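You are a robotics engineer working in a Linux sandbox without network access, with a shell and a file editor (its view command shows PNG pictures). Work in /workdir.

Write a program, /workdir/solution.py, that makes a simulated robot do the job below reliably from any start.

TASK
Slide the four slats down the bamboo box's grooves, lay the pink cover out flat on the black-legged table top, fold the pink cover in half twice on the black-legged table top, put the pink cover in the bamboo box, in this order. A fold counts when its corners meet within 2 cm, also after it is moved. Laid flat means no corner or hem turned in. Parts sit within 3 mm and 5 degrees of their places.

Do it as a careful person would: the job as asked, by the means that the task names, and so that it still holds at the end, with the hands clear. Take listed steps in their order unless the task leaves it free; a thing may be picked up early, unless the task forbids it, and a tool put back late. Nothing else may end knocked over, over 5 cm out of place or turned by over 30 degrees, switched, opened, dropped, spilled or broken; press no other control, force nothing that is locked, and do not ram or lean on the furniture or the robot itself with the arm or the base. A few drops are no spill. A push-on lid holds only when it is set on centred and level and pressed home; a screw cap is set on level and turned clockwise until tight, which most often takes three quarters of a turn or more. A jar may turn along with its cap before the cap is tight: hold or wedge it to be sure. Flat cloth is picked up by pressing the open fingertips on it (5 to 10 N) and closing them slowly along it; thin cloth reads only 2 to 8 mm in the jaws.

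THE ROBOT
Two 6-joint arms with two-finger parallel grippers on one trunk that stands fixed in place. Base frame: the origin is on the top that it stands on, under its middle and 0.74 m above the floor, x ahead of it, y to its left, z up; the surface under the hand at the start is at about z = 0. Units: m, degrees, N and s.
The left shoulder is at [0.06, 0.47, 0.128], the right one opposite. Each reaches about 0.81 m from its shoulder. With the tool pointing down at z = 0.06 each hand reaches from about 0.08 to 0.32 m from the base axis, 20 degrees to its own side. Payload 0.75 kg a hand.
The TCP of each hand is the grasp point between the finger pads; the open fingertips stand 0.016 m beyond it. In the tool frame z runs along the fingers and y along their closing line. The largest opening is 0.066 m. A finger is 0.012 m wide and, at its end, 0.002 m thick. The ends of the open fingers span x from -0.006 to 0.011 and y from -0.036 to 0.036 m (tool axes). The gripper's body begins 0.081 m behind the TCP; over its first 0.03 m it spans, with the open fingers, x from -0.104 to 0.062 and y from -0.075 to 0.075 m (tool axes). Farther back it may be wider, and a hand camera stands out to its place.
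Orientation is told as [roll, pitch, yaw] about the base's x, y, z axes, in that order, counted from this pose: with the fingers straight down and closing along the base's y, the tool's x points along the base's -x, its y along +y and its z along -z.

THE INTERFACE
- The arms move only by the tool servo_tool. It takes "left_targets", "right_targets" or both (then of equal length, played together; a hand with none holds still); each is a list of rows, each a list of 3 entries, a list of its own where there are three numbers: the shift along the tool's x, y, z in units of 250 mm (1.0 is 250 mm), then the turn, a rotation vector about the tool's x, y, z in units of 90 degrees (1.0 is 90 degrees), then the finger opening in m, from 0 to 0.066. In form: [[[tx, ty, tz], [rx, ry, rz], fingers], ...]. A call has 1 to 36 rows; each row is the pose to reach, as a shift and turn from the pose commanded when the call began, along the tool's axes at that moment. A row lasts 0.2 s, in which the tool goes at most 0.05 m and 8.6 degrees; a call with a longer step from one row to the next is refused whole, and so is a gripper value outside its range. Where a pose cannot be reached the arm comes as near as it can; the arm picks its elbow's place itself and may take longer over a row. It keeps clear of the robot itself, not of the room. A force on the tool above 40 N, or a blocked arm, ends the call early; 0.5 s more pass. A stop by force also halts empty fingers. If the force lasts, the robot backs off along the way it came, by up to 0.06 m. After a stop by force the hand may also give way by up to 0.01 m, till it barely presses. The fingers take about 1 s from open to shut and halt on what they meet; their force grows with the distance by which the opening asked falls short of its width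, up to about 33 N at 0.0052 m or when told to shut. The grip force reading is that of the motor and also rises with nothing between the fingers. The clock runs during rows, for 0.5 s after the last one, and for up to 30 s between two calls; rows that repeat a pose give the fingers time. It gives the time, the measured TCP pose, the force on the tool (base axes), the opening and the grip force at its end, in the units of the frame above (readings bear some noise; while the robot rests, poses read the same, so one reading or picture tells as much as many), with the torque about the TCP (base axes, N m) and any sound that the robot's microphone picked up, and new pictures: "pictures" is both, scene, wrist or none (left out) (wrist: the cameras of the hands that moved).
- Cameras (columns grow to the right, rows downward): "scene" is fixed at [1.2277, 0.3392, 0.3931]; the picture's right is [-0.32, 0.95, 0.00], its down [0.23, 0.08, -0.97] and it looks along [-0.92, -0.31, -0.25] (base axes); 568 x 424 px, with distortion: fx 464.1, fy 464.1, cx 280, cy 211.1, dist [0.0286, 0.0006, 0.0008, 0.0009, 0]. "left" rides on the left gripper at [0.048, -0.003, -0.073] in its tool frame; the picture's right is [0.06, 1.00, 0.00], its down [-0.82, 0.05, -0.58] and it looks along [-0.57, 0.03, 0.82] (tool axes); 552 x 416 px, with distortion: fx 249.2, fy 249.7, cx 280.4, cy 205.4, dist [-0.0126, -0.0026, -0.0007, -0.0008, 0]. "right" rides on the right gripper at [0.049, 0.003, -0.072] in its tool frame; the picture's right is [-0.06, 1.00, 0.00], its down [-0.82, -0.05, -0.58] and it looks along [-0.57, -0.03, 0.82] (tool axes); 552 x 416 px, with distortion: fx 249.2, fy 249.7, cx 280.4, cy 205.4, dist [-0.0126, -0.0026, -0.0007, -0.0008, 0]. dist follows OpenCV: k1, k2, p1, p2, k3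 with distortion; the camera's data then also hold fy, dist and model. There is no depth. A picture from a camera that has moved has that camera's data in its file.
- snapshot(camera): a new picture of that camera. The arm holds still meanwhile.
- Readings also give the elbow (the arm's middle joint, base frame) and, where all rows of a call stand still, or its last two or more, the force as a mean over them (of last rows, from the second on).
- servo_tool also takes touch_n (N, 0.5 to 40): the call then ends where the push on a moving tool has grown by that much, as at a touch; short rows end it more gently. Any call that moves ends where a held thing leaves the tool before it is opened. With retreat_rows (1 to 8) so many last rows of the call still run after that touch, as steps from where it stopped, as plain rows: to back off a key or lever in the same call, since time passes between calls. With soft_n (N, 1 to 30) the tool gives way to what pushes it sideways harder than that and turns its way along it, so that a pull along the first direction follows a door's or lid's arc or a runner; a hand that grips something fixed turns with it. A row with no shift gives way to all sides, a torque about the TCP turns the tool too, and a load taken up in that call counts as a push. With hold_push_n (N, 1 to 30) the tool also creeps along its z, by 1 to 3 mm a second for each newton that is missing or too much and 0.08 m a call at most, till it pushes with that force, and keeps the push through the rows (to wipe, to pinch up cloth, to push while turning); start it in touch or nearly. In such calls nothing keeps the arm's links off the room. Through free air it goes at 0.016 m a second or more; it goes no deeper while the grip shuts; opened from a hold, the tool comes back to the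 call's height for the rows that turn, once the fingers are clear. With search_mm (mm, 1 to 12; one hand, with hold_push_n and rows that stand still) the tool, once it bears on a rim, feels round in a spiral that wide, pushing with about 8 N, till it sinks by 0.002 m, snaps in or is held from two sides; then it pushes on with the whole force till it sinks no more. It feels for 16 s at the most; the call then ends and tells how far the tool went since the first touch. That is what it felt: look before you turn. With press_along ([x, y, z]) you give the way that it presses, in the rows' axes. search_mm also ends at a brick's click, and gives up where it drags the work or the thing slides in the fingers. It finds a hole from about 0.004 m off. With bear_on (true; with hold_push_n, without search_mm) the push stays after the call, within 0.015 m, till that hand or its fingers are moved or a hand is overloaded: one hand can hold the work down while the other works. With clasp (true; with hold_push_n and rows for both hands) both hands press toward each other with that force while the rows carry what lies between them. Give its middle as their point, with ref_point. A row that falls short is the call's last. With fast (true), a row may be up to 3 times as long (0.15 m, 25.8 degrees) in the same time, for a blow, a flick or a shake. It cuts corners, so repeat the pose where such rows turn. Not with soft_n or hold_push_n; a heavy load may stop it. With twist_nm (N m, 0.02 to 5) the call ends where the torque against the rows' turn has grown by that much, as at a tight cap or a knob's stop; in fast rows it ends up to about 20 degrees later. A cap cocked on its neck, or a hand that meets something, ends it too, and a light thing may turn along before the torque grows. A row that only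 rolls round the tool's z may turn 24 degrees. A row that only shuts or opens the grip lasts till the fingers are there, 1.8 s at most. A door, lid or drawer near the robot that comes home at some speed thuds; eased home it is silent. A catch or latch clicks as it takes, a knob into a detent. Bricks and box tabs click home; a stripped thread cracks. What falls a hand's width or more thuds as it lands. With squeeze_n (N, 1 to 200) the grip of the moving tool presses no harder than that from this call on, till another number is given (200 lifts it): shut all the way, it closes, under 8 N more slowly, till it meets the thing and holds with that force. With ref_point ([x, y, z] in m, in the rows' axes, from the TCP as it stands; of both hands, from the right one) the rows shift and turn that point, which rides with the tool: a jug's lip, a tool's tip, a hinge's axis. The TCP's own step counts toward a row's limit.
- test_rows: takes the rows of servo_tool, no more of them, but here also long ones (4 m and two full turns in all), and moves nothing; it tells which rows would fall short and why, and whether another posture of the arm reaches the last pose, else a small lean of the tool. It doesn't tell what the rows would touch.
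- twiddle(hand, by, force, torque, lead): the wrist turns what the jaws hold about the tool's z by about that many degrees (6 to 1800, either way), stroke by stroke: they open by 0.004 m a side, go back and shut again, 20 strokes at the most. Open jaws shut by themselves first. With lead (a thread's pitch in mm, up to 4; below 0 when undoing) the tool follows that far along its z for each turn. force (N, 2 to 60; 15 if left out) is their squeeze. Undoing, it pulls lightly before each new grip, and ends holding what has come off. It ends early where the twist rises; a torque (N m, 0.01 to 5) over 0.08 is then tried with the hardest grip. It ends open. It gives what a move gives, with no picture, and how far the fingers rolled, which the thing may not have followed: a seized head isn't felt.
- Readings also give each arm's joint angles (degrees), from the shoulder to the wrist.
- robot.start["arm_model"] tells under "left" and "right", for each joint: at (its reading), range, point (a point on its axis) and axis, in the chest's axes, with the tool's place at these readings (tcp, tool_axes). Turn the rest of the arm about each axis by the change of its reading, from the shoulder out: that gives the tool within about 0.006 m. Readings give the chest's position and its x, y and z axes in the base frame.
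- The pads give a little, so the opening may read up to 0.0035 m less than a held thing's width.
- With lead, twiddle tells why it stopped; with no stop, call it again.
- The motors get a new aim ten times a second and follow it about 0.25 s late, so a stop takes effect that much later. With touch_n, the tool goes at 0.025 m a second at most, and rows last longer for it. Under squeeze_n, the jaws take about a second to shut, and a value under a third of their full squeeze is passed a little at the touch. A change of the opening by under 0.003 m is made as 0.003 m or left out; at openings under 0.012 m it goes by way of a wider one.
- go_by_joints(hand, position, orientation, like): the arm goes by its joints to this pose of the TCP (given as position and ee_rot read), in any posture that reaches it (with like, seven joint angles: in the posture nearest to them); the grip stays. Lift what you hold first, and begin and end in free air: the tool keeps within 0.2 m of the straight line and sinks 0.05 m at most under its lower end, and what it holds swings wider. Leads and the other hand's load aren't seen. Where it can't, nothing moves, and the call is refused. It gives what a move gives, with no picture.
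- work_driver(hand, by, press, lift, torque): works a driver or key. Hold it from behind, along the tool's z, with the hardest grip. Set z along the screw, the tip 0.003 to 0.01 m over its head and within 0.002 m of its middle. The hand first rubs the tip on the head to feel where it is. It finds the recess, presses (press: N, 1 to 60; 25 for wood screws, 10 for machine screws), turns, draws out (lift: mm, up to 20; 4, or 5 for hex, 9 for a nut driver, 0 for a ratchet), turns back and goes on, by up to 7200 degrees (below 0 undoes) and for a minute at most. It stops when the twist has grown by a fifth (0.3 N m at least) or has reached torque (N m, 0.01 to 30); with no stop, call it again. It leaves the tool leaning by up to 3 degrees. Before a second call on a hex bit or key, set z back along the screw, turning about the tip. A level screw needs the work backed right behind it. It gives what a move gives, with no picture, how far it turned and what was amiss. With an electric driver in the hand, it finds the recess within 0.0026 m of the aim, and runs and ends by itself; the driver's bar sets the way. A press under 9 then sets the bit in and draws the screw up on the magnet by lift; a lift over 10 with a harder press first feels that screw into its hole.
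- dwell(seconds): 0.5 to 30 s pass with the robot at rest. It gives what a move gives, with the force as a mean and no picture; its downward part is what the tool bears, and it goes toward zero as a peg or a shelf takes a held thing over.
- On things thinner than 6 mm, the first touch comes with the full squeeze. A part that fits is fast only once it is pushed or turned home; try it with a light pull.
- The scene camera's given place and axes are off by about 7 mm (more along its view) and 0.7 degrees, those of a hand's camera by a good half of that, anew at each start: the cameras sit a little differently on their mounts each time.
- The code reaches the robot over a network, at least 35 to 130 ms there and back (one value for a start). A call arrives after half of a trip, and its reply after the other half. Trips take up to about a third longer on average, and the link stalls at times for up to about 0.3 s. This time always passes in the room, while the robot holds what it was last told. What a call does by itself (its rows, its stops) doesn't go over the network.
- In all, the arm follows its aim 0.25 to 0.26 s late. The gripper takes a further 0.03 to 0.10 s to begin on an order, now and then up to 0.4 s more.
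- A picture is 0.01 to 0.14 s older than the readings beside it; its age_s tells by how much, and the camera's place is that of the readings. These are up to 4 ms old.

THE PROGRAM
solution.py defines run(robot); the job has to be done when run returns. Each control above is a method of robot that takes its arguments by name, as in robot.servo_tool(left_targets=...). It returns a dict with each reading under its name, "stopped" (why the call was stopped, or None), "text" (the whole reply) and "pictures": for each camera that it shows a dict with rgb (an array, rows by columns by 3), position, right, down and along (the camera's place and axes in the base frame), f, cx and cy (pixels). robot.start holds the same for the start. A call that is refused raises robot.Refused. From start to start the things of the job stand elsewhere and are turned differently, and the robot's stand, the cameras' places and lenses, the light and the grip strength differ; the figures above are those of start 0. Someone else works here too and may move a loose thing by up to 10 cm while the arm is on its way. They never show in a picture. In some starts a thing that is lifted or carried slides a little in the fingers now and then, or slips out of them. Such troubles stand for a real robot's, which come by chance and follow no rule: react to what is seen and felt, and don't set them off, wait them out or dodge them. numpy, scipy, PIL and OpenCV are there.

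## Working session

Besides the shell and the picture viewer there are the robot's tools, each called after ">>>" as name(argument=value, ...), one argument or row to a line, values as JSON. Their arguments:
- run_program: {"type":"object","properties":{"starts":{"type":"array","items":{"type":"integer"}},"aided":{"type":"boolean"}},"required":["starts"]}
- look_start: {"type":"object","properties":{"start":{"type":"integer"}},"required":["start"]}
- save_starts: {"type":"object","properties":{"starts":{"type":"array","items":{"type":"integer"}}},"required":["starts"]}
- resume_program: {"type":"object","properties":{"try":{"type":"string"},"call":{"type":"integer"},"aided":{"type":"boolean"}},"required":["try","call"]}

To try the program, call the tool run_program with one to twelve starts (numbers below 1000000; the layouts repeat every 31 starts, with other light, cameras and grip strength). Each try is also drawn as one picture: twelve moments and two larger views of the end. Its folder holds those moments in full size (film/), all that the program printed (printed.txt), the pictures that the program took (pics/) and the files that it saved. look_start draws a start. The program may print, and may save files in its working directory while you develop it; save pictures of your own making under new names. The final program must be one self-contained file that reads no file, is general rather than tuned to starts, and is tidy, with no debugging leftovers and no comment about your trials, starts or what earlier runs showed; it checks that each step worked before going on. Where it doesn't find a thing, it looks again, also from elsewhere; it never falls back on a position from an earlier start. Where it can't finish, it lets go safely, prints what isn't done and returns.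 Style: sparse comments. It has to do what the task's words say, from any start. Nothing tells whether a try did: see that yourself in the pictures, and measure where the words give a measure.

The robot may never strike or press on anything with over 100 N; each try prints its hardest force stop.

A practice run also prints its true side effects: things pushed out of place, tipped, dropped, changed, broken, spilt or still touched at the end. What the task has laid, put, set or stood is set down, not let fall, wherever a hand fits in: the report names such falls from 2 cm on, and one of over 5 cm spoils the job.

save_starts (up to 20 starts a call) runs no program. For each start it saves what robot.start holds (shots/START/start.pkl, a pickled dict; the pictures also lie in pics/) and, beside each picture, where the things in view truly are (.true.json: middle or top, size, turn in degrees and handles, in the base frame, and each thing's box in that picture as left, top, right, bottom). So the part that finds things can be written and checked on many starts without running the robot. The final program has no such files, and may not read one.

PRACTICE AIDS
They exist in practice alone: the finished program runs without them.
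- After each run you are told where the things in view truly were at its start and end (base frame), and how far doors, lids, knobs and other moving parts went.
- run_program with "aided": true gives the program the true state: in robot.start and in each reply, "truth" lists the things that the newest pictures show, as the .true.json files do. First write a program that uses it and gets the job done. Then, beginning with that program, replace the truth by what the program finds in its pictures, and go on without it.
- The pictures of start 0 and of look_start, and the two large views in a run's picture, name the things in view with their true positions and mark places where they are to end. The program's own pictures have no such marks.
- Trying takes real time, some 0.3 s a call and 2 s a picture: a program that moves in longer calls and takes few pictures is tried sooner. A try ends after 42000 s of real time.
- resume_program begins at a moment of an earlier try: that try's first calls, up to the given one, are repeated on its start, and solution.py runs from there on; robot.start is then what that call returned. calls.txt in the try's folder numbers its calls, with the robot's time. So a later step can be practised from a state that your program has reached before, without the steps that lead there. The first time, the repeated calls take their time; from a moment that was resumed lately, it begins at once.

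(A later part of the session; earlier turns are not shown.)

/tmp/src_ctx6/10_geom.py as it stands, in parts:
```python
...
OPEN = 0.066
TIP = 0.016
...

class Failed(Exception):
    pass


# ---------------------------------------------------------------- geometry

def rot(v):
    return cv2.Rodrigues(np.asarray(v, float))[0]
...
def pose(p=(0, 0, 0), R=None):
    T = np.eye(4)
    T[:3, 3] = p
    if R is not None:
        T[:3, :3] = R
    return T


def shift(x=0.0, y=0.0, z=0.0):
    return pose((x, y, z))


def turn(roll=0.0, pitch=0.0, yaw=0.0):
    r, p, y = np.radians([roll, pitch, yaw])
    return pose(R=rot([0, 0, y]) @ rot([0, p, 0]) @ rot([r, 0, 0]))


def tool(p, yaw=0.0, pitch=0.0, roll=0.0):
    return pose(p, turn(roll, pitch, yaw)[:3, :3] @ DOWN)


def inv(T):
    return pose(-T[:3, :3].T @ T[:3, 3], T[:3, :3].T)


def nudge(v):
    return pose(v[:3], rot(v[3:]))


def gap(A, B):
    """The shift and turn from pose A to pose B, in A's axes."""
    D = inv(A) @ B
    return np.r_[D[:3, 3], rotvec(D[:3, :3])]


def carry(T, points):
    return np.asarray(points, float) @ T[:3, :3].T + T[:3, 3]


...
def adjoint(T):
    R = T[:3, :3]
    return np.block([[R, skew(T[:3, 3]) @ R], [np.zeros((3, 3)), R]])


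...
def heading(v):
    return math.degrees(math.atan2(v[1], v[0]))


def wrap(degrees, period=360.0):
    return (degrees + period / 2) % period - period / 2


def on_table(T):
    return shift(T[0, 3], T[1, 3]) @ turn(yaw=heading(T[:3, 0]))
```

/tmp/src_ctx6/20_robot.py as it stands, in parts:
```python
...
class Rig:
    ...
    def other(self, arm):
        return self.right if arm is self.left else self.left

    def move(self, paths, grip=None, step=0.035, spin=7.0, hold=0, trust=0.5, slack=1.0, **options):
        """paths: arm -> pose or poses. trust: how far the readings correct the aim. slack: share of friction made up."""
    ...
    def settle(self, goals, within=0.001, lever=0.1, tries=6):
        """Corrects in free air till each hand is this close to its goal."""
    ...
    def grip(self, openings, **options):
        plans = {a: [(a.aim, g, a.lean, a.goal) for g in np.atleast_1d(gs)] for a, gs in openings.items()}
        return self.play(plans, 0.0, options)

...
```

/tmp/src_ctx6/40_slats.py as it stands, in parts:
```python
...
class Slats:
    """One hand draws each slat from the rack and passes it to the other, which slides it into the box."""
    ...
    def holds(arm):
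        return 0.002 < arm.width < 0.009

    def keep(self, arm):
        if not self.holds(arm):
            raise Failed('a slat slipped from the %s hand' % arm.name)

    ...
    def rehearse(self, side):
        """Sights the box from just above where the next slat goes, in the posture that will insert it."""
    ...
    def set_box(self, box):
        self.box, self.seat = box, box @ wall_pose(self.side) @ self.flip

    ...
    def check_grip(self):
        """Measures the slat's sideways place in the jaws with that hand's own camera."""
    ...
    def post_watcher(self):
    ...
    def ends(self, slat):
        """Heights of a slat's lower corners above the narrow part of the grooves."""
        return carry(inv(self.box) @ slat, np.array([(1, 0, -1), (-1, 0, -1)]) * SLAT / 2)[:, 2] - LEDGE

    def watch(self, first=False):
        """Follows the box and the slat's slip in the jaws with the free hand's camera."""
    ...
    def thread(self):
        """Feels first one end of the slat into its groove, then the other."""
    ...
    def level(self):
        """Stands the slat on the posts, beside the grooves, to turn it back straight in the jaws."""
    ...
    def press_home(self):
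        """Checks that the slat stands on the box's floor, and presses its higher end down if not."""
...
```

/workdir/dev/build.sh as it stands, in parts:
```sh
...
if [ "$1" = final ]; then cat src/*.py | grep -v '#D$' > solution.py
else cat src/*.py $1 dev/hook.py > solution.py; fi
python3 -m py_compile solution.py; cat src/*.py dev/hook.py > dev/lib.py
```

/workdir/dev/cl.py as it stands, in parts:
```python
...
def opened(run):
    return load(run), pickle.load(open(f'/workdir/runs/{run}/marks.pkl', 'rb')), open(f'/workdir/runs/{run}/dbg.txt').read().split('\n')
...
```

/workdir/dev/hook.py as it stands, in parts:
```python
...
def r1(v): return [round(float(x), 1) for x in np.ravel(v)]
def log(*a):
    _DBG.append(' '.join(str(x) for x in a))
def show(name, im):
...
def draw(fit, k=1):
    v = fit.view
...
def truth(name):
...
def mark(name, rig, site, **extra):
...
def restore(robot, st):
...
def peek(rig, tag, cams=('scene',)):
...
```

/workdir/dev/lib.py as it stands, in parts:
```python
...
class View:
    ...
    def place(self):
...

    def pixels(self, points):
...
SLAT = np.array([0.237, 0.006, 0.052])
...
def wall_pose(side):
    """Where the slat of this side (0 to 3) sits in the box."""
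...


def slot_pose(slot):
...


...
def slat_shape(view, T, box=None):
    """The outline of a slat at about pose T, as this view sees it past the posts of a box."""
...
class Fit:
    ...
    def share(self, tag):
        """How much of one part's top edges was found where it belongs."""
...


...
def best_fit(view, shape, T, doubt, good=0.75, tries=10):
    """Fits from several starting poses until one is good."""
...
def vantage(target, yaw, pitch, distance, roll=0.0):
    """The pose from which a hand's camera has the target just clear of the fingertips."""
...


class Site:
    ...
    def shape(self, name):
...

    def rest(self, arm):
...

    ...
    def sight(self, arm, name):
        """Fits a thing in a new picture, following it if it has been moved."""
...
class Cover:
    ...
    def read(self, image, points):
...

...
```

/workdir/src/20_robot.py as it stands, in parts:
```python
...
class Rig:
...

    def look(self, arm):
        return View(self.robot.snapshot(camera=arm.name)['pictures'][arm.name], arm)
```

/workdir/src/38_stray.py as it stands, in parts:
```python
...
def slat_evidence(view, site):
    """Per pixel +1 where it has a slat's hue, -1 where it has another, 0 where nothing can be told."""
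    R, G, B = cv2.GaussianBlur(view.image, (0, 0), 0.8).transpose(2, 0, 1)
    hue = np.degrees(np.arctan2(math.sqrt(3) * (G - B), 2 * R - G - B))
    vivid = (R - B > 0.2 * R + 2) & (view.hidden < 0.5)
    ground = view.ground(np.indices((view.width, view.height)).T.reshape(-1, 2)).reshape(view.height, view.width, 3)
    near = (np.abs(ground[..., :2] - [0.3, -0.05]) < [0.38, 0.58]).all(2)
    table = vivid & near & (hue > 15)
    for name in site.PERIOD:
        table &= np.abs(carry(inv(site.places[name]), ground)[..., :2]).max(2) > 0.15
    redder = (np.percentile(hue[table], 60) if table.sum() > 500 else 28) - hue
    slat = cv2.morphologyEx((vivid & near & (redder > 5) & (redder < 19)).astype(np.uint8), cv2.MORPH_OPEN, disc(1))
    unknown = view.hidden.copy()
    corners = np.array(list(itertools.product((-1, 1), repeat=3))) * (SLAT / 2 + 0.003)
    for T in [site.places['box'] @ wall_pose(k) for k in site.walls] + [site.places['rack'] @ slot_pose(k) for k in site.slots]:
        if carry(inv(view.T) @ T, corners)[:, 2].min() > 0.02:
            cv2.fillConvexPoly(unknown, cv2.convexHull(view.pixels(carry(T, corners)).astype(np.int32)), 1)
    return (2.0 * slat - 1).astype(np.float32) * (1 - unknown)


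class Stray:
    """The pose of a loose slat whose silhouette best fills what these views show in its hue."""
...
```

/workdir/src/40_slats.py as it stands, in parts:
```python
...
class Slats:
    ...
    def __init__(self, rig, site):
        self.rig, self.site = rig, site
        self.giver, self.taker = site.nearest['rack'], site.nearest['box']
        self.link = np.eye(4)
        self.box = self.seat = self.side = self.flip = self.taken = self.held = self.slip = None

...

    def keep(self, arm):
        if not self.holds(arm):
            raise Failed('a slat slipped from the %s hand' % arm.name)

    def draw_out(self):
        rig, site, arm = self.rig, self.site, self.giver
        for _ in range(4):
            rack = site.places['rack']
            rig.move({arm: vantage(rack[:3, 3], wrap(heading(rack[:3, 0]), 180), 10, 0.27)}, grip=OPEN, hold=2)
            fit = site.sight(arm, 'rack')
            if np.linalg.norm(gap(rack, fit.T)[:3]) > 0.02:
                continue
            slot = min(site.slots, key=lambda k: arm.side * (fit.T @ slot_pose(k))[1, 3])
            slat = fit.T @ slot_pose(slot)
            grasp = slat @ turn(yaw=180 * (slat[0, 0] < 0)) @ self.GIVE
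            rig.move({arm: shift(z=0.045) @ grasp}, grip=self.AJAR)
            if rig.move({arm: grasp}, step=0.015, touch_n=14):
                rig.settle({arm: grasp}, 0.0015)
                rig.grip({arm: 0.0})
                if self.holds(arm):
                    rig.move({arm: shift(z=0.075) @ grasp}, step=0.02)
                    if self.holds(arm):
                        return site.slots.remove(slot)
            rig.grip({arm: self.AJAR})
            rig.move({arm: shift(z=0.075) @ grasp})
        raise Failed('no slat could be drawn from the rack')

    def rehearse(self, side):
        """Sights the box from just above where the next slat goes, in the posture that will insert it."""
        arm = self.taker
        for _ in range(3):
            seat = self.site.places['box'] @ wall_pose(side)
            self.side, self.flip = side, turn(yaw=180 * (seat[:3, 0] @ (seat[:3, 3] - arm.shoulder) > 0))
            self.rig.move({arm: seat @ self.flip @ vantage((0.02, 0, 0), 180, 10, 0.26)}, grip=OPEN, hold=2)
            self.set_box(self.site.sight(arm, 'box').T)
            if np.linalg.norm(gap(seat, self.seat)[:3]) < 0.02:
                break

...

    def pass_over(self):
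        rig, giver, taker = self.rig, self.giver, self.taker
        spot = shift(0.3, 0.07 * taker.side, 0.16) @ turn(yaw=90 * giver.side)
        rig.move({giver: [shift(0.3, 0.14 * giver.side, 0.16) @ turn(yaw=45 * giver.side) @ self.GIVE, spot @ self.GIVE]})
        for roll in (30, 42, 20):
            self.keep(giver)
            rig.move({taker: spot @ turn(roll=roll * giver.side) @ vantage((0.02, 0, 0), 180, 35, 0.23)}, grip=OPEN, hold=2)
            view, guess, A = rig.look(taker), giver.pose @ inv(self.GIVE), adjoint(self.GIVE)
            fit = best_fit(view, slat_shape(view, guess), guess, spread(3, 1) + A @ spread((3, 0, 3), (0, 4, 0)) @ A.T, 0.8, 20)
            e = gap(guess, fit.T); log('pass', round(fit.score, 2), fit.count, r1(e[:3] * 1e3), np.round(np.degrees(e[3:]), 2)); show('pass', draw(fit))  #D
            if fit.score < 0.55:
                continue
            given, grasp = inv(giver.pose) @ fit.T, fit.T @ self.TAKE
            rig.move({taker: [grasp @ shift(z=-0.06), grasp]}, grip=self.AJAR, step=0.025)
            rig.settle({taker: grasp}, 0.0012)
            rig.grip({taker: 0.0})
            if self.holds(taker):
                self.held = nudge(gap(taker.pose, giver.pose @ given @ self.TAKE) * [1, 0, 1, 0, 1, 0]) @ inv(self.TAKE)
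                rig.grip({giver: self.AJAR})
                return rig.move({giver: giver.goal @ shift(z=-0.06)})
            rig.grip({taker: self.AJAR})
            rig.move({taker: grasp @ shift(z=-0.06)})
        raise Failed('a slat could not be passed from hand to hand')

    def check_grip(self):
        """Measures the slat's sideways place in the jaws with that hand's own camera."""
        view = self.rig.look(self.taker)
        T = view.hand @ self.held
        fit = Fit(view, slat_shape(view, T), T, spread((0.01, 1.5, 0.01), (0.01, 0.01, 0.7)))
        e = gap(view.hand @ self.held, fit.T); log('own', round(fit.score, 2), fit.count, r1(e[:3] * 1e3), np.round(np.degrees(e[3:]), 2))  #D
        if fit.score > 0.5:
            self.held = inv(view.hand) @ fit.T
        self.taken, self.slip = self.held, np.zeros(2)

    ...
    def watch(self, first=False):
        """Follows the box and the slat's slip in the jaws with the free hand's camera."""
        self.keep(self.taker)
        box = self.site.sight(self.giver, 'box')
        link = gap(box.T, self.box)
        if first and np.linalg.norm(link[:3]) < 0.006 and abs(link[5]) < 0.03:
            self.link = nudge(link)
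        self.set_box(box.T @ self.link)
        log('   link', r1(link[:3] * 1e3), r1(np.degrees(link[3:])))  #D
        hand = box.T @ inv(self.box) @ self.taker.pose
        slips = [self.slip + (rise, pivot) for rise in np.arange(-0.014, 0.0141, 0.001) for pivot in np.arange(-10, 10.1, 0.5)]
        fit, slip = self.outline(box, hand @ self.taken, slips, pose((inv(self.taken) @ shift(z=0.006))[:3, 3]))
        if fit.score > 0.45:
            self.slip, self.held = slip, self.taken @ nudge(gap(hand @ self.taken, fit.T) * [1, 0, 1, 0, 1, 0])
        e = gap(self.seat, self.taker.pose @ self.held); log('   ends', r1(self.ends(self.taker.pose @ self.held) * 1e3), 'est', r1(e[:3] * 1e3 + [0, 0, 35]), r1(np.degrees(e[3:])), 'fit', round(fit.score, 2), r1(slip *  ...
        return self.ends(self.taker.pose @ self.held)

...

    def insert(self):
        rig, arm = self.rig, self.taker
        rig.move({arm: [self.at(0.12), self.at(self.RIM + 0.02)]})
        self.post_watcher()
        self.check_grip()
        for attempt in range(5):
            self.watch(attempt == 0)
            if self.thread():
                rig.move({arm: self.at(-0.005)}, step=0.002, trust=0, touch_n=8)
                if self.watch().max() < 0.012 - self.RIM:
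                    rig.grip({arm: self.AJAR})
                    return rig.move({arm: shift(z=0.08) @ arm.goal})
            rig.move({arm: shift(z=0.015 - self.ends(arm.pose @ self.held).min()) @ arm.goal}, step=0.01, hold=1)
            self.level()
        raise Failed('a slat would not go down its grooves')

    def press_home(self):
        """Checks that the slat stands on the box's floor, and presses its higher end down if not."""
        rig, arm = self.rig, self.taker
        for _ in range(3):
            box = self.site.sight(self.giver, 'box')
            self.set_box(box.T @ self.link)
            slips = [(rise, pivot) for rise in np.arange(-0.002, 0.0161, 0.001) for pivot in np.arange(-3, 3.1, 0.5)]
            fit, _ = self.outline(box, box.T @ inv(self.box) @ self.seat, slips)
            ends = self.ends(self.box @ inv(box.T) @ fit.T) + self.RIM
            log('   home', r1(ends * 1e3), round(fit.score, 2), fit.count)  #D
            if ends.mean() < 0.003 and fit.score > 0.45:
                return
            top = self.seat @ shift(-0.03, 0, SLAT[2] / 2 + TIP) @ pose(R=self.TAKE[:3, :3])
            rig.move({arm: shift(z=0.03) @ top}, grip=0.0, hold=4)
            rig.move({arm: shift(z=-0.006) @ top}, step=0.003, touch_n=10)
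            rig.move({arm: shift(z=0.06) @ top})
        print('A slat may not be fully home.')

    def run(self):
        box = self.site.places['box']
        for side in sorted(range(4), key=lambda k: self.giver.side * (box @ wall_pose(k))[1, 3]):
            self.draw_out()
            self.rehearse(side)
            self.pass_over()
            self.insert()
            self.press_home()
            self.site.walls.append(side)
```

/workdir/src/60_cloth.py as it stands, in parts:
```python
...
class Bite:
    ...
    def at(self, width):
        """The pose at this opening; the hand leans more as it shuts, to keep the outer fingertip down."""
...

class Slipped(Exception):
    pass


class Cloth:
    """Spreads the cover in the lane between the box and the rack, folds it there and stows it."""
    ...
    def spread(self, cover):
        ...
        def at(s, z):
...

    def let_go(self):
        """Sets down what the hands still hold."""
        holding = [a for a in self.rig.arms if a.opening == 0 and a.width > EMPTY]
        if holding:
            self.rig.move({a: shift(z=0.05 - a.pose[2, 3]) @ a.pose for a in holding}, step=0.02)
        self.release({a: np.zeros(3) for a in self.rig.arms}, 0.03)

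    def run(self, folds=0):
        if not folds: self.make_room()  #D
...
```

View /tmp/a.png

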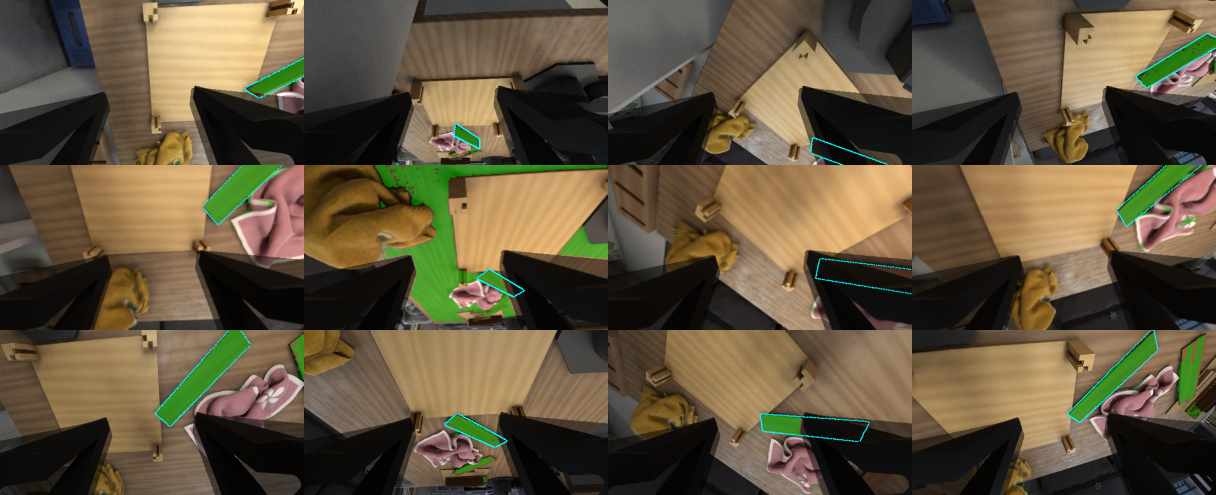

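```bash
cd /workdir && python3 - <<'E'
s=open('src/38_stray.py').read()
i=s.index("    table = vivid & near"); j=s.index("    slat = cv2.morph")
s=s[:i]+'''    weight = np.linalg.norm(ground - view.T[:3, 3], axis=2) ** 3 * (vivid & near)
    for name in site.PERIOD:
        weight *= np.abs(carry(inv(site.places[name]), ground)[..., :2]).max(2) > 0.15
    counts = np.histogram(hue, 40, (18, 38), weights=weight)[0]
    redder = 18.25 + np.convolve(counts, np.hanning(9), 'same').argmax() / 2 - hue
'''+s[j:]
s=s.replace("(redder > 5)","(redder > 4.5)")
open('src/38_stray.py','w').write(s)

s=open('src/60_cloth.py').read()
s=s.replace('''class Slipped(Exception):
    pass


''','')
open('src/60_cloth.py','w').write(s)
s=open('src/10_geom.py').read()
s=s.replace('''class Failed(Exception):
    pass
''','''class Failed(Exception):
    """The job can't be finished."""


class Slipped(Exception):
    """What was carried has left the hand."""
''')
open('src/10_geom.py','w').write(s)

s=open('src/40_slats.py').read()
def sub(a,b,new):
    global s
    i=s.index(a); j=s.index(b,i) if b else len(s); s=s[:i]+new+s[j:]
sub("    def keep(","    def rehearse(",'''    def keep(self, arm):
        if arm.width < 0.002:
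            raise Slipped

    def draw_out(self):
        rig, site, arm = self.rig, self.site, self.giver
        slot = min(site.slots, key=lambda k: arm.side * (site.places['rack'] @ slot_pose(k))[1, 3])
        for _ in range(4):
            rack = site.places['rack']
            rig.move({arm: vantage(rack[:3, 3], wrap(heading(rack[:3, 0]), 180), 10, 0.27)}, grip=OPEN, hold=2)
            fit = site.sight(arm, 'rack')
            log('   share', [round(fit.share(k), 2) for k in site.slots], site.slots.index(slot))  #D
            if np.linalg.norm(gap(rack, fit.T)[:3]) > 0.02:
                continue
            if fit.share(slot) < 0.3:
                break
            slat = fit.T @ slot_pose(slot)
            grasp = slat @ turn(yaw=180 * (slat[0, 0] < 0)) @ self.GIVE
            rig.move({arm: shift(z=0.045) @ grasp}, grip=self.AJAR)
            if rig.move({arm: grasp}, step=0.015, touch_n=14):
                rig.settle({arm: grasp}, 0.0015)
                rig.grip({arm: 0.0})
                if self.holds(arm):
                    rig.move({arm: shift(z=0.075) @ grasp}, step=0.02)
                    if self.holds(arm):
                        return site.slots.remove(slot)
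            rig.grip({arm: self.AJAR})
            rig.move({arm: shift(z=0.075) @ grasp})
        site.slots.remove(slot)
        raise Slipped

''')
sub("    def pass_over(","    def check_grip(",'''    def hand_over(self, holder, hold, want, side):
        """The other hand sights the slat from this side and takes it. hold, want: the hands' poses in the slat's axes."""
        rig, arm, A = self.rig, self.rig.other(holder), adjoint(hold)
        for roll, pivot in ((30, 4), (42, 10), (20, 20)):
            rig.move({arm: holder.goal @ inv(hold) @ turn(roll=roll * side) @ vantage((0.02, 0, 0), 180, 35, 0.23)}, grip=OPEN, hold=2)
            self.keep(holder)
            view, guess = rig.look(arm), holder.pose @ inv(hold)
            doubt = spread(3, 1) + A @ spread((3, 0, 3), (100 * holder.width, pivot, 0)) @ A.T
            fit = best_fit(view, slat_shape(view, guess), guess, doubt, 0.8, 5 * pivot)
            e = gap(guess, fit.T); log('pass', round(fit.score, 2), fit.count, r1(e[:3] * 1e3), np.round(np.degrees(e[3:]), 2)); show('pass', draw(fit))  #D
            if fit.score < 0.55:
                continue
            given, grasp = inv(holder.pose) @ fit.T, fit.T @ want
            rig.move({arm: [grasp @ shift(z=-0.06), grasp]}, grip=self.AJAR, step=0.025)
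            rig.settle({arm: grasp}, 0.0012)
            rig.grip({arm: 0.0})
            if self.holds(arm):
                self.held = nudge(gap(arm.pose, holder.pose @ given @ want) * [1, 0, 1, 0, 1, 0]) @ inv(want)
                rig.grip({holder: min(OPEN, holder.width + 0.025)})
                return rig.move({holder: holder.goal @ shift(z=-0.06)})
            rig.grip({arm: self.AJAR})
            rig.move({arm: grasp @ shift(z=-0.06)})
        rig.move({arm: self.site.rest(arm)})
        rig.move({holder: shift(-0.1, 0, 0.03 - holder.goal[2, 3]) @ holder.goal}, step=0.01, touch_n=8)
        raise Slipped

    def pass_over(self):
        giver = self.giver
        spots = ((0.14, 45), (-0.07, 90))
        self.rig.move({giver: [shift(0.3, y * giver.side, 0.16) @ turn(yaw=yaw * giver.side) @ self.GIVE for y, yaw in spots]})
        self.keep(giver)
        self.hand_over(giver, self.GIVE, self.TAKE, giver.side)

    def find_stray(self):
        """Looks over the table for a slat that has fallen, then closely from several sides."""
        rig, site, views = self.rig, self.site, []
        for x, y, yaw, pitch in ((0.33, 0.3, 0, 10), (0.3, 0.05, -90, -15), (0.48, 0.25, 0, 0), (0.22, 0.25, 60, 10)):
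            rig.move({a: vantage((x, y * a.side, 0), yaw * a.side, pitch, 0.38) for a in rig.arms}, grip=OPEN, hold=2)
            views += [rig.look(a) for a in rig.arms]
            stray = Stray(views, site)
            log('STRAY', len(views), stray.support.round(2), r1(stray.T[:3, 3] * 1e3))  #D
            if stray.support.max() < 0.5:
                continue
            middle, close = stray.T[:3, 3], []
            arm = min(rig.arms, key=lambda a: np.linalg.norm(a.shoulder - middle))
            rig.move({a: site.rest(a) for a in rig.arms})
            for yaw, pitch, roll in ((-90, -15, 0), (0, -5, -10), (-20, 25, -15), (70, 0, 0), (0, 20, 25), (-130, -10, -15), (-50, -25, 0)):
                T = vantage(middle, yaw * arm.side, pitch, 0.3, roll * arm.side)
                if arm.margin(T) > 5 and len(close) < 4:
                    rig.move({arm: T}, hold=2)
                    close.append(rig.look(arm))
            stray = Stray(close or views, site)
            stray_seen(stray, rig, site)  #D
            rig.move({arm: site.rest(arm)})
            if stray.support.mean() > 0.45:
                return stray.T
        raise Failed('a slat has fallen and was not found again')

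    def clash(self, T, opening):
        """How many points of the open hand would lie in the table, the box or the rack."""
        fingers = [(x, y * (opening / 2 + 0.002 + k * d), TIP - d) for x in (-0.007, 0.007) for y in (-1, 1)
                   for d in np.arange(0, 0.09, 0.006) for k in (0, 0.18, 0.35)]
        body = [(x, y, -0.081) for x in np.linspace(-0.104, 0.062, 16) for y in np.linspace(-0.075, 0.075, 15)]
        points = carry(T, fingers + body)
        count = (points[:, 2] < -0.006).sum()
        for name in self.site.PERIOD:
            blocks, P = np.array(self.site.shape(name).blocks), carry(inv(self.site.places[name]), points)[:, None]
            count += ((P > blocks[:, 0] - [0.003, 0.003, 0]) & (P < blocks[:, 1] + [0.003, 0.003, -0.006])).all(2).sum()
        return count

    def pick_up(self, slat, rank):
        """Takes a fallen slat by its faces if it stands on edge, else across its width; tells by which hand and how."""
        rig, options = self.rig, []
        for arm, roll, yaw, x in itertools.product(rig.arms, (0, 90, 180, 270), (0, 180), (0.03, 0.05, 0.08)):
            F, wide = slat @ turn(roll, 0, yaw), roll % 180 > 0
            dip = min(0.009, carry(F, (x, 0, 0))[2] + 0.001)
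            hold = tool((x, 0, TIP - dip), 0, 15) if wide else self.GIVE if arm is self.giver else self.TAKE
            T, opening = F @ hold, OPEN if wide else self.AJAR
            if (wide or x == 0.05) and T[2, 2] < -0.5 and min(arm.margin(T), arm.margin(T @ shift(z=-0.05)), arm.margin(shift(z=0.1) @ T)) > 3:
                cost = self.clash(T, opening) + 20 * T[2, 2] + 50 * abs(x - 0.05) + np.linalg.norm(T[:3, 3] - arm.shoulder)
                options.append((cost, arm, T, hold, opening))
        if not options:
            raise Failed('a fallen slat lies out of reach')
        options.sort(key=lambda o: o[0])
        log('GRIPS', [(round(o[0], 1), o[1].name[0], o[4], round(o[3][0, 3], 2)) for o in options[:5]])  #D
        _, arm, T, hold, opening = options[rank % len(options)]
        rig.move({rig.other(arm): self.site.rest(rig.other(arm)), arm: [shift(z=0.08) @ T @ shift(z=-0.05), T @ shift(z=-0.03)]}, grip=opening)
        rig.settle({arm: T @ shift(z=-0.03)}, 0.0015, tries=3)
        rig.move({arm: T}, step=0.006, trust=0, touch_n=14, hold=1)
        rig.grip({arm: 0.0})
        log('PICK', arm.name, arm.width)  #D
        if not (0.046 < arm.width < 0.056 if opening == OPEN else self.holds(arm)):
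            raise Slipped
        hold = hold @ inv(T) @ arm.pose
        rig.move({arm: shift(z=0.1) @ T}, step=0.015)
        peek(rig, 'picked')  #D
        self.keep(arm)
        return arm, hold

    def present(self, holder, hold):
        """Turns a slat that is held across its width so that the other hand can take it by its faces."""
        arm, options = self.rig.other(holder), []
        want = self.TAKE if arm is self.taker else turn(yaw=180) @ self.GIVE
        for x, yaw in itertools.product((0.3, 0.35, 0.4), (0, 180)):
            F = shift(x, 0, 0.17) @ turn(roll=-45 * holder.side) @ turn(yaw=yaw)
            edge = turn(roll=-90 * np.sign(F[2, 1]))
            poses = [F @ edge @ want, F @ edge @ turn(roll=30 * np.sign(F[2, 1]) * -1) @ vantage((0.02, 0, 0), 180, 35, 0.23)]
            options.append((min(holder.margin(F @ hold), *map(arm.margin, poses)), F, inv(edge) @ hold))
        margin, F, upright = max(options, key=lambda o: o[0])
        log('PRESENT', [round(o[0]) for o in options])  #D
        self.rig.move({holder: F @ hold}, step=0.025, spin=5)
        self.hand_over(holder, upright, want, np.sign(upright[1, 2]))
        self.rig.move({holder: self.site.rest(holder)})
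        return arm

    def recover(self, side, rank):
        """Gets a fallen slat back into the inserting hand; False if it has fallen into its grooves."""
        slat = self.find_stray()
        self.rehearse(side)
        corners = carry(inv(self.seat) @ slat, np.array(list(itertools.product((-1, 1), repeat=3))) * SLAT / 2)
        if np.abs(corners[:, 1]).max() < 0.012 and corners[:, 2].max() < SLAT[2] / 2 + 0.03:
            return False
        arm, hold = self.pick_up(slat, rank)
        self.held = inv(hold)
        if not self.holds(arm):
            arm = self.present(arm, hold)
        if arm is self.giver:
            self.pass_over()
        return True

''')
s=s.replace("        self.box = self.seat = self.side","        self.drift = np.eye(4)\n        self.box = self.seat = self.side")
s=s.replace('''        self.set_box(box.T @ self.link)
        log('   link\'''','''        if not first and np.linalg.norm(gap(self.box, box.T @ self.link)[:3]) < 0.015:
            self.drift = on_table(box.T @ self.link) @ inv(on_table(self.box)) @ self.drift
        self.set_box(box.T @ self.link)
        log('   link\'''')
sub("    def insert(","    def press_home(",'''    def undo_drift(self):
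        """Slides the box, by the slat in its grooves, back to where it stood before the threading nudged it."""
        arm, back = self.taker, inv(self.drift)
        off = gap(self.box, back @ self.box)
        log('   drift', r1(off[:2] * 1e3), r1(np.degrees(off[5])))  #D
        if np.linalg.norm(off[:2]) > 0.008 or abs(off[5]) > 0.07:
            self.rig.move({arm: shift(z=0.003) @ back @ arm.pose}, step=0.003, spin=1, trust=0, hold=1)
            self.site.places['box'] = on_table(back @ self.site.places['box'])
            self.drift = np.eye(4)

    def insert(self):
        rig, arm = self.rig, self.taker
        rig.move({arm: [self.at(0.12), self.at(self.RIM + 0.02)]})
        self.keep(arm)
        self.post_watcher()
        self.check_grip()
        for attempt in range(8):
            self.watch(attempt == 0)
            if self.thread():
                rig.move({arm: self.at(-0.005)}, step=0.002, trust=0, touch_n=8)
                if self.watch().max() < 0.012 - self.RIM:
                    self.undo_drift()
                    rig.grip({arm: self.AJAR})
                    return rig.move({arm: shift(z=0.08) @ arm.goal})
            rig.move({arm: shift(z=0.015 - self.ends(arm.pose @ self.held).min()) @ arm.goal}, step=0.01, hold=1)
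            self.level()
        raise Failed('a slat would not go down its grooves')

''')
sub("    def run(self):",None,'''    def place(self, side):
        for attempt in range(8):
            try:
                if attempt == 0:
                    self.rehearse(side)
                    self.draw_out()
                    self.pass_over()
                elif not self.recover(side, max(0, attempt - 3)):
                    return self.post_watcher()
                return self.insert()
            except Slipped:
                log('SLIPPED', [a.width for a in self.rig.arms])  #D
                self.rig.let_go()
        raise Failed('a fallen slat could not be picked up again')

    def run(self):
        box = self.site.places['box']
        for side in sorted(range(4), key=lambda k: self.giver.side * (box @ wall_pose(k))[1, 3]):
            self.place(side)
            self.press_home()
            self.site.walls.append(side)


''')
open('src/40_slats.py','w').write(s)

s=open('src/20_robot.py').read()
s=s.replace('''    def look(self, arm):''','''    def let_go(self):
        """Opens both hands and draws them back and up."""
        self.grip({a: min(OPEN, max(a.opening, a.width + 0.025)) for a in self.arms})
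        for a in self.arms:
            T = a.pose @ shift(z=-0.04 * (a.pose[2, 3] < 0.2))
            self.move({a: [T, shift(z=max(0, 0.2 - T[2, 3])) @ T]}, step=0.02)

    def look(self, arm):''')
open('src/20_robot.py','w').write(s)
s=open('dev/hook.py').read()
s+='''def stray_seen(S, rig, site):
    out = []
    for v, m in zip(S.views, S.maps):
        im = v.rgb[..., ::-1].copy(); im[m > 0.5] = im[m > 0.5] // 2 + [0, 100, 0]; im[np.abs(m) < 0.05] //= 2
        for u in v.pixels(carry(S.T, slat_shape(v, S.T).P)): cv2.circle(im, tuple(u.round().astype(int).tolist()), 1, (255, 255, 0), -1)
        out.append(im[:300, 60:500])
    show('stray', np.hstack(out[:4]))
    ts = sorted(truth('side slat'), key=lambda t: np.linalg.norm(S.T[:3, 3] - t['centre']))[:1]
    log('CLOSE', S.support.round(2), r1(S.T[:3, 3] * 1e3), [(r1((S.T[:3, 3] - t['centre']) * 1e3), round(wrap(heading(S.T[:3, 0]) - t['yaw'], 180), 1), round(abs(wrap(math.degrees(math.acos(S.T[2, 2])), 180))), round(abs(wrap(t['tilt'], 180)))) for t in ts])
    mark('stray%d' % len(_MARKS), rig, site)
'''
open('dev/hook.py','w').write(s)
E
dev/build.sh; cd dev; python3 t43.py; cat > t44.py <<'E'
from t41 import *
L,M,dbg=opened('044_start1'); rig,site=restore(None,M['survey'])
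for x,y,yaw,pitch in ((0.33, 0.3, 0, 10), (0.3, 0.05, -90, -15), (0.48, 0.25, 0, 0), (0.22, 0.25, 60, 10)):
    T=vantage((x,y,0),yaw,pitch,0.38); print(round(rig.left.margin(T)), r1(T[:3,3]*1e3))
for x,y in ((0.3,0.3),(0.3,0.15),(0.3,0),(0.2,0),(0.42,0),(0.2,0.2),(0.45,0.25),(0.3,0.45)):
    print(x,y,[round(rig.left.margin(vantage((x,y,0.02),yaw,pitch,0.3,roll))) for yaw,pitch,roll in ((-90, -15, 0), (0, -5, -10), (-20, 25, -15), (70, 0, 0), (0, 20, 25), (-130, -10, -15), (-50, -25, 0))])
print([r1(np.degrees((vantage((0,0,0),yaw,pitch,0.3,roll)[:3,:3]@[-0.375,0,0.927])[:2])) for yaw,pitch,roll in ((-90, -15, 0), (0, -5, -10), (-20, 25, -15), (70, 0, 0), (0, 20, 25), (-130, -10, -15), (-50, -25, 0))])
S=Slats(rig,site)
for holder in rig.arms:
    arm=rig.other(holder); hold=tool((0.05,0,0.01),0,15); want = S.TAKE if arm is S.taker else turn(yaw=180) @ S.GIVE
    for x,yaw in itertools.product((0.3,0.35,0.4),(0,180)):
        F = shift(x, 0, 0.17) @ turn(roll=-45 * holder.side) @ turn(yaw=yaw); edge = turn(roll=-90 * np.sign(F[2, 1])); up=inv(edge)@hold
        print(holder.name,x,yaw,(F@edge)[:3,2].round(2),np.sign(up[1,2]),-np.sign(F[2,1]),round(holder.margin(F@hold)),round(arm.margin(F@edge@want)),[round(arm.margin(F@edge@turn(roll=r*np.sign(up[1,2]))@vantage((0.02,0,0),180,35,0.23))) for r in (30,42,20)])
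E
python3 t44.py
```

```text
1 [ 0.42  0.8  -0.    0.89] [296.3, -186.2, 28.1] [([3.3, -2.2, -2.9], 0.8, 4, 3)] 1.0
2 [0.5  0.48 0.   0.56] [288.2, -169.7, 12.7] [([9.2, 1.3, -0.3], -1.2, 77, 86)] 1.0
3 [0.94 0.79 0.4  0.93] [259.2, -172.0, 8.4] [([-2.8, 1.0, 0.4], 0.9, 88, 88)] 1.0
4 [0.62 0.32 0.15 0.76] [332.6, -206.1, 27.1] [] 1.1
6 [ 0.46  0.4  -0.    0.49] [265.2, -172.3, 10.7] [([-1.8, -2.3, 2.7], 3.8, 84, 88)] 1.0
12 [285.4, 300.0, 291.4]
39 [300.0, 213.6, 245.3]
19 [385.5, 250.0, 279.3]
24 [197.7, 211.4, 291.4]
0.3 0.3 [37, 39, 9, 32, 0, 15, 25]
0.3 0.15 [46, 46, 9, 26, -25, 9, 34]
0.3 0 [47, 41, -9, -9, -21, -9, 47]
0.2 0 [51, 42, 14, -9, -20, 4, 52]
0.42 0 [38, 35, -9, -9, -20, -9, 46]
0.2 0.2 [40, 43, 17, 29, -4, 20, 26]
0.45 0.25 [37, 43, -20, 23, -24, -12, 45]
0.3 0.45 [30, 28, 6, 31, 9, 17, 31]
[[0.0, -34.5], [26.0, -9.2], [-6.8, -12.2], [7.3, 20.2], [3.7, 22.4], [-29.9, -14.2], [26.9, -32.1]]
left 0.3 0 [ 0.   -0.71  0.71] -1.0 1.0 43 23 [44, 26, 55]
left 0.3 180 [-0.   -0.71  0.71] 1.0 -1.0 15 44 [-9, -13, -1]
left 0.35 0 [ 0.   -0.71  0.71] -1.0 1.0 35 25 [46, 19, 52]
left 0.35 180 [-0.   -0.71  0.71] 1.0 -1.0 17 45 [-9, -14, -9]
left 0.4 0 [ 0.   -0.71  0.71] -1.0 1.0 25 21 [40, 4, 51]
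left 0.4 180 [-0.   -0.71  0.71] 1.0 -1.0 21 37 [-9, -14, -9]
right 0.3 0 [0.   0.71 0.71] 1.0 -1.0 43 16 [43, 24, 57]
right 0.3 180 [0.   0.71 0.71] -1.0 1.0 14 33 [-9, -14, 1]
right 0.35 0 [0.   0.71 0.71] 1.0 -1.0 35 14 [45, 20, 54]
right 0.35 180 [0.   0.71 0.71] -1.0 1.0 16 20 [-9, -15, -9]
right 0.4 0 [0.   0.71 0.71] 1.0 -1.0 24 14 [41, 7, 52]
right 0.4 180 [0.   0.71 0.71] -1.0 1.0 20 -9 [-10, -16, -9]
```

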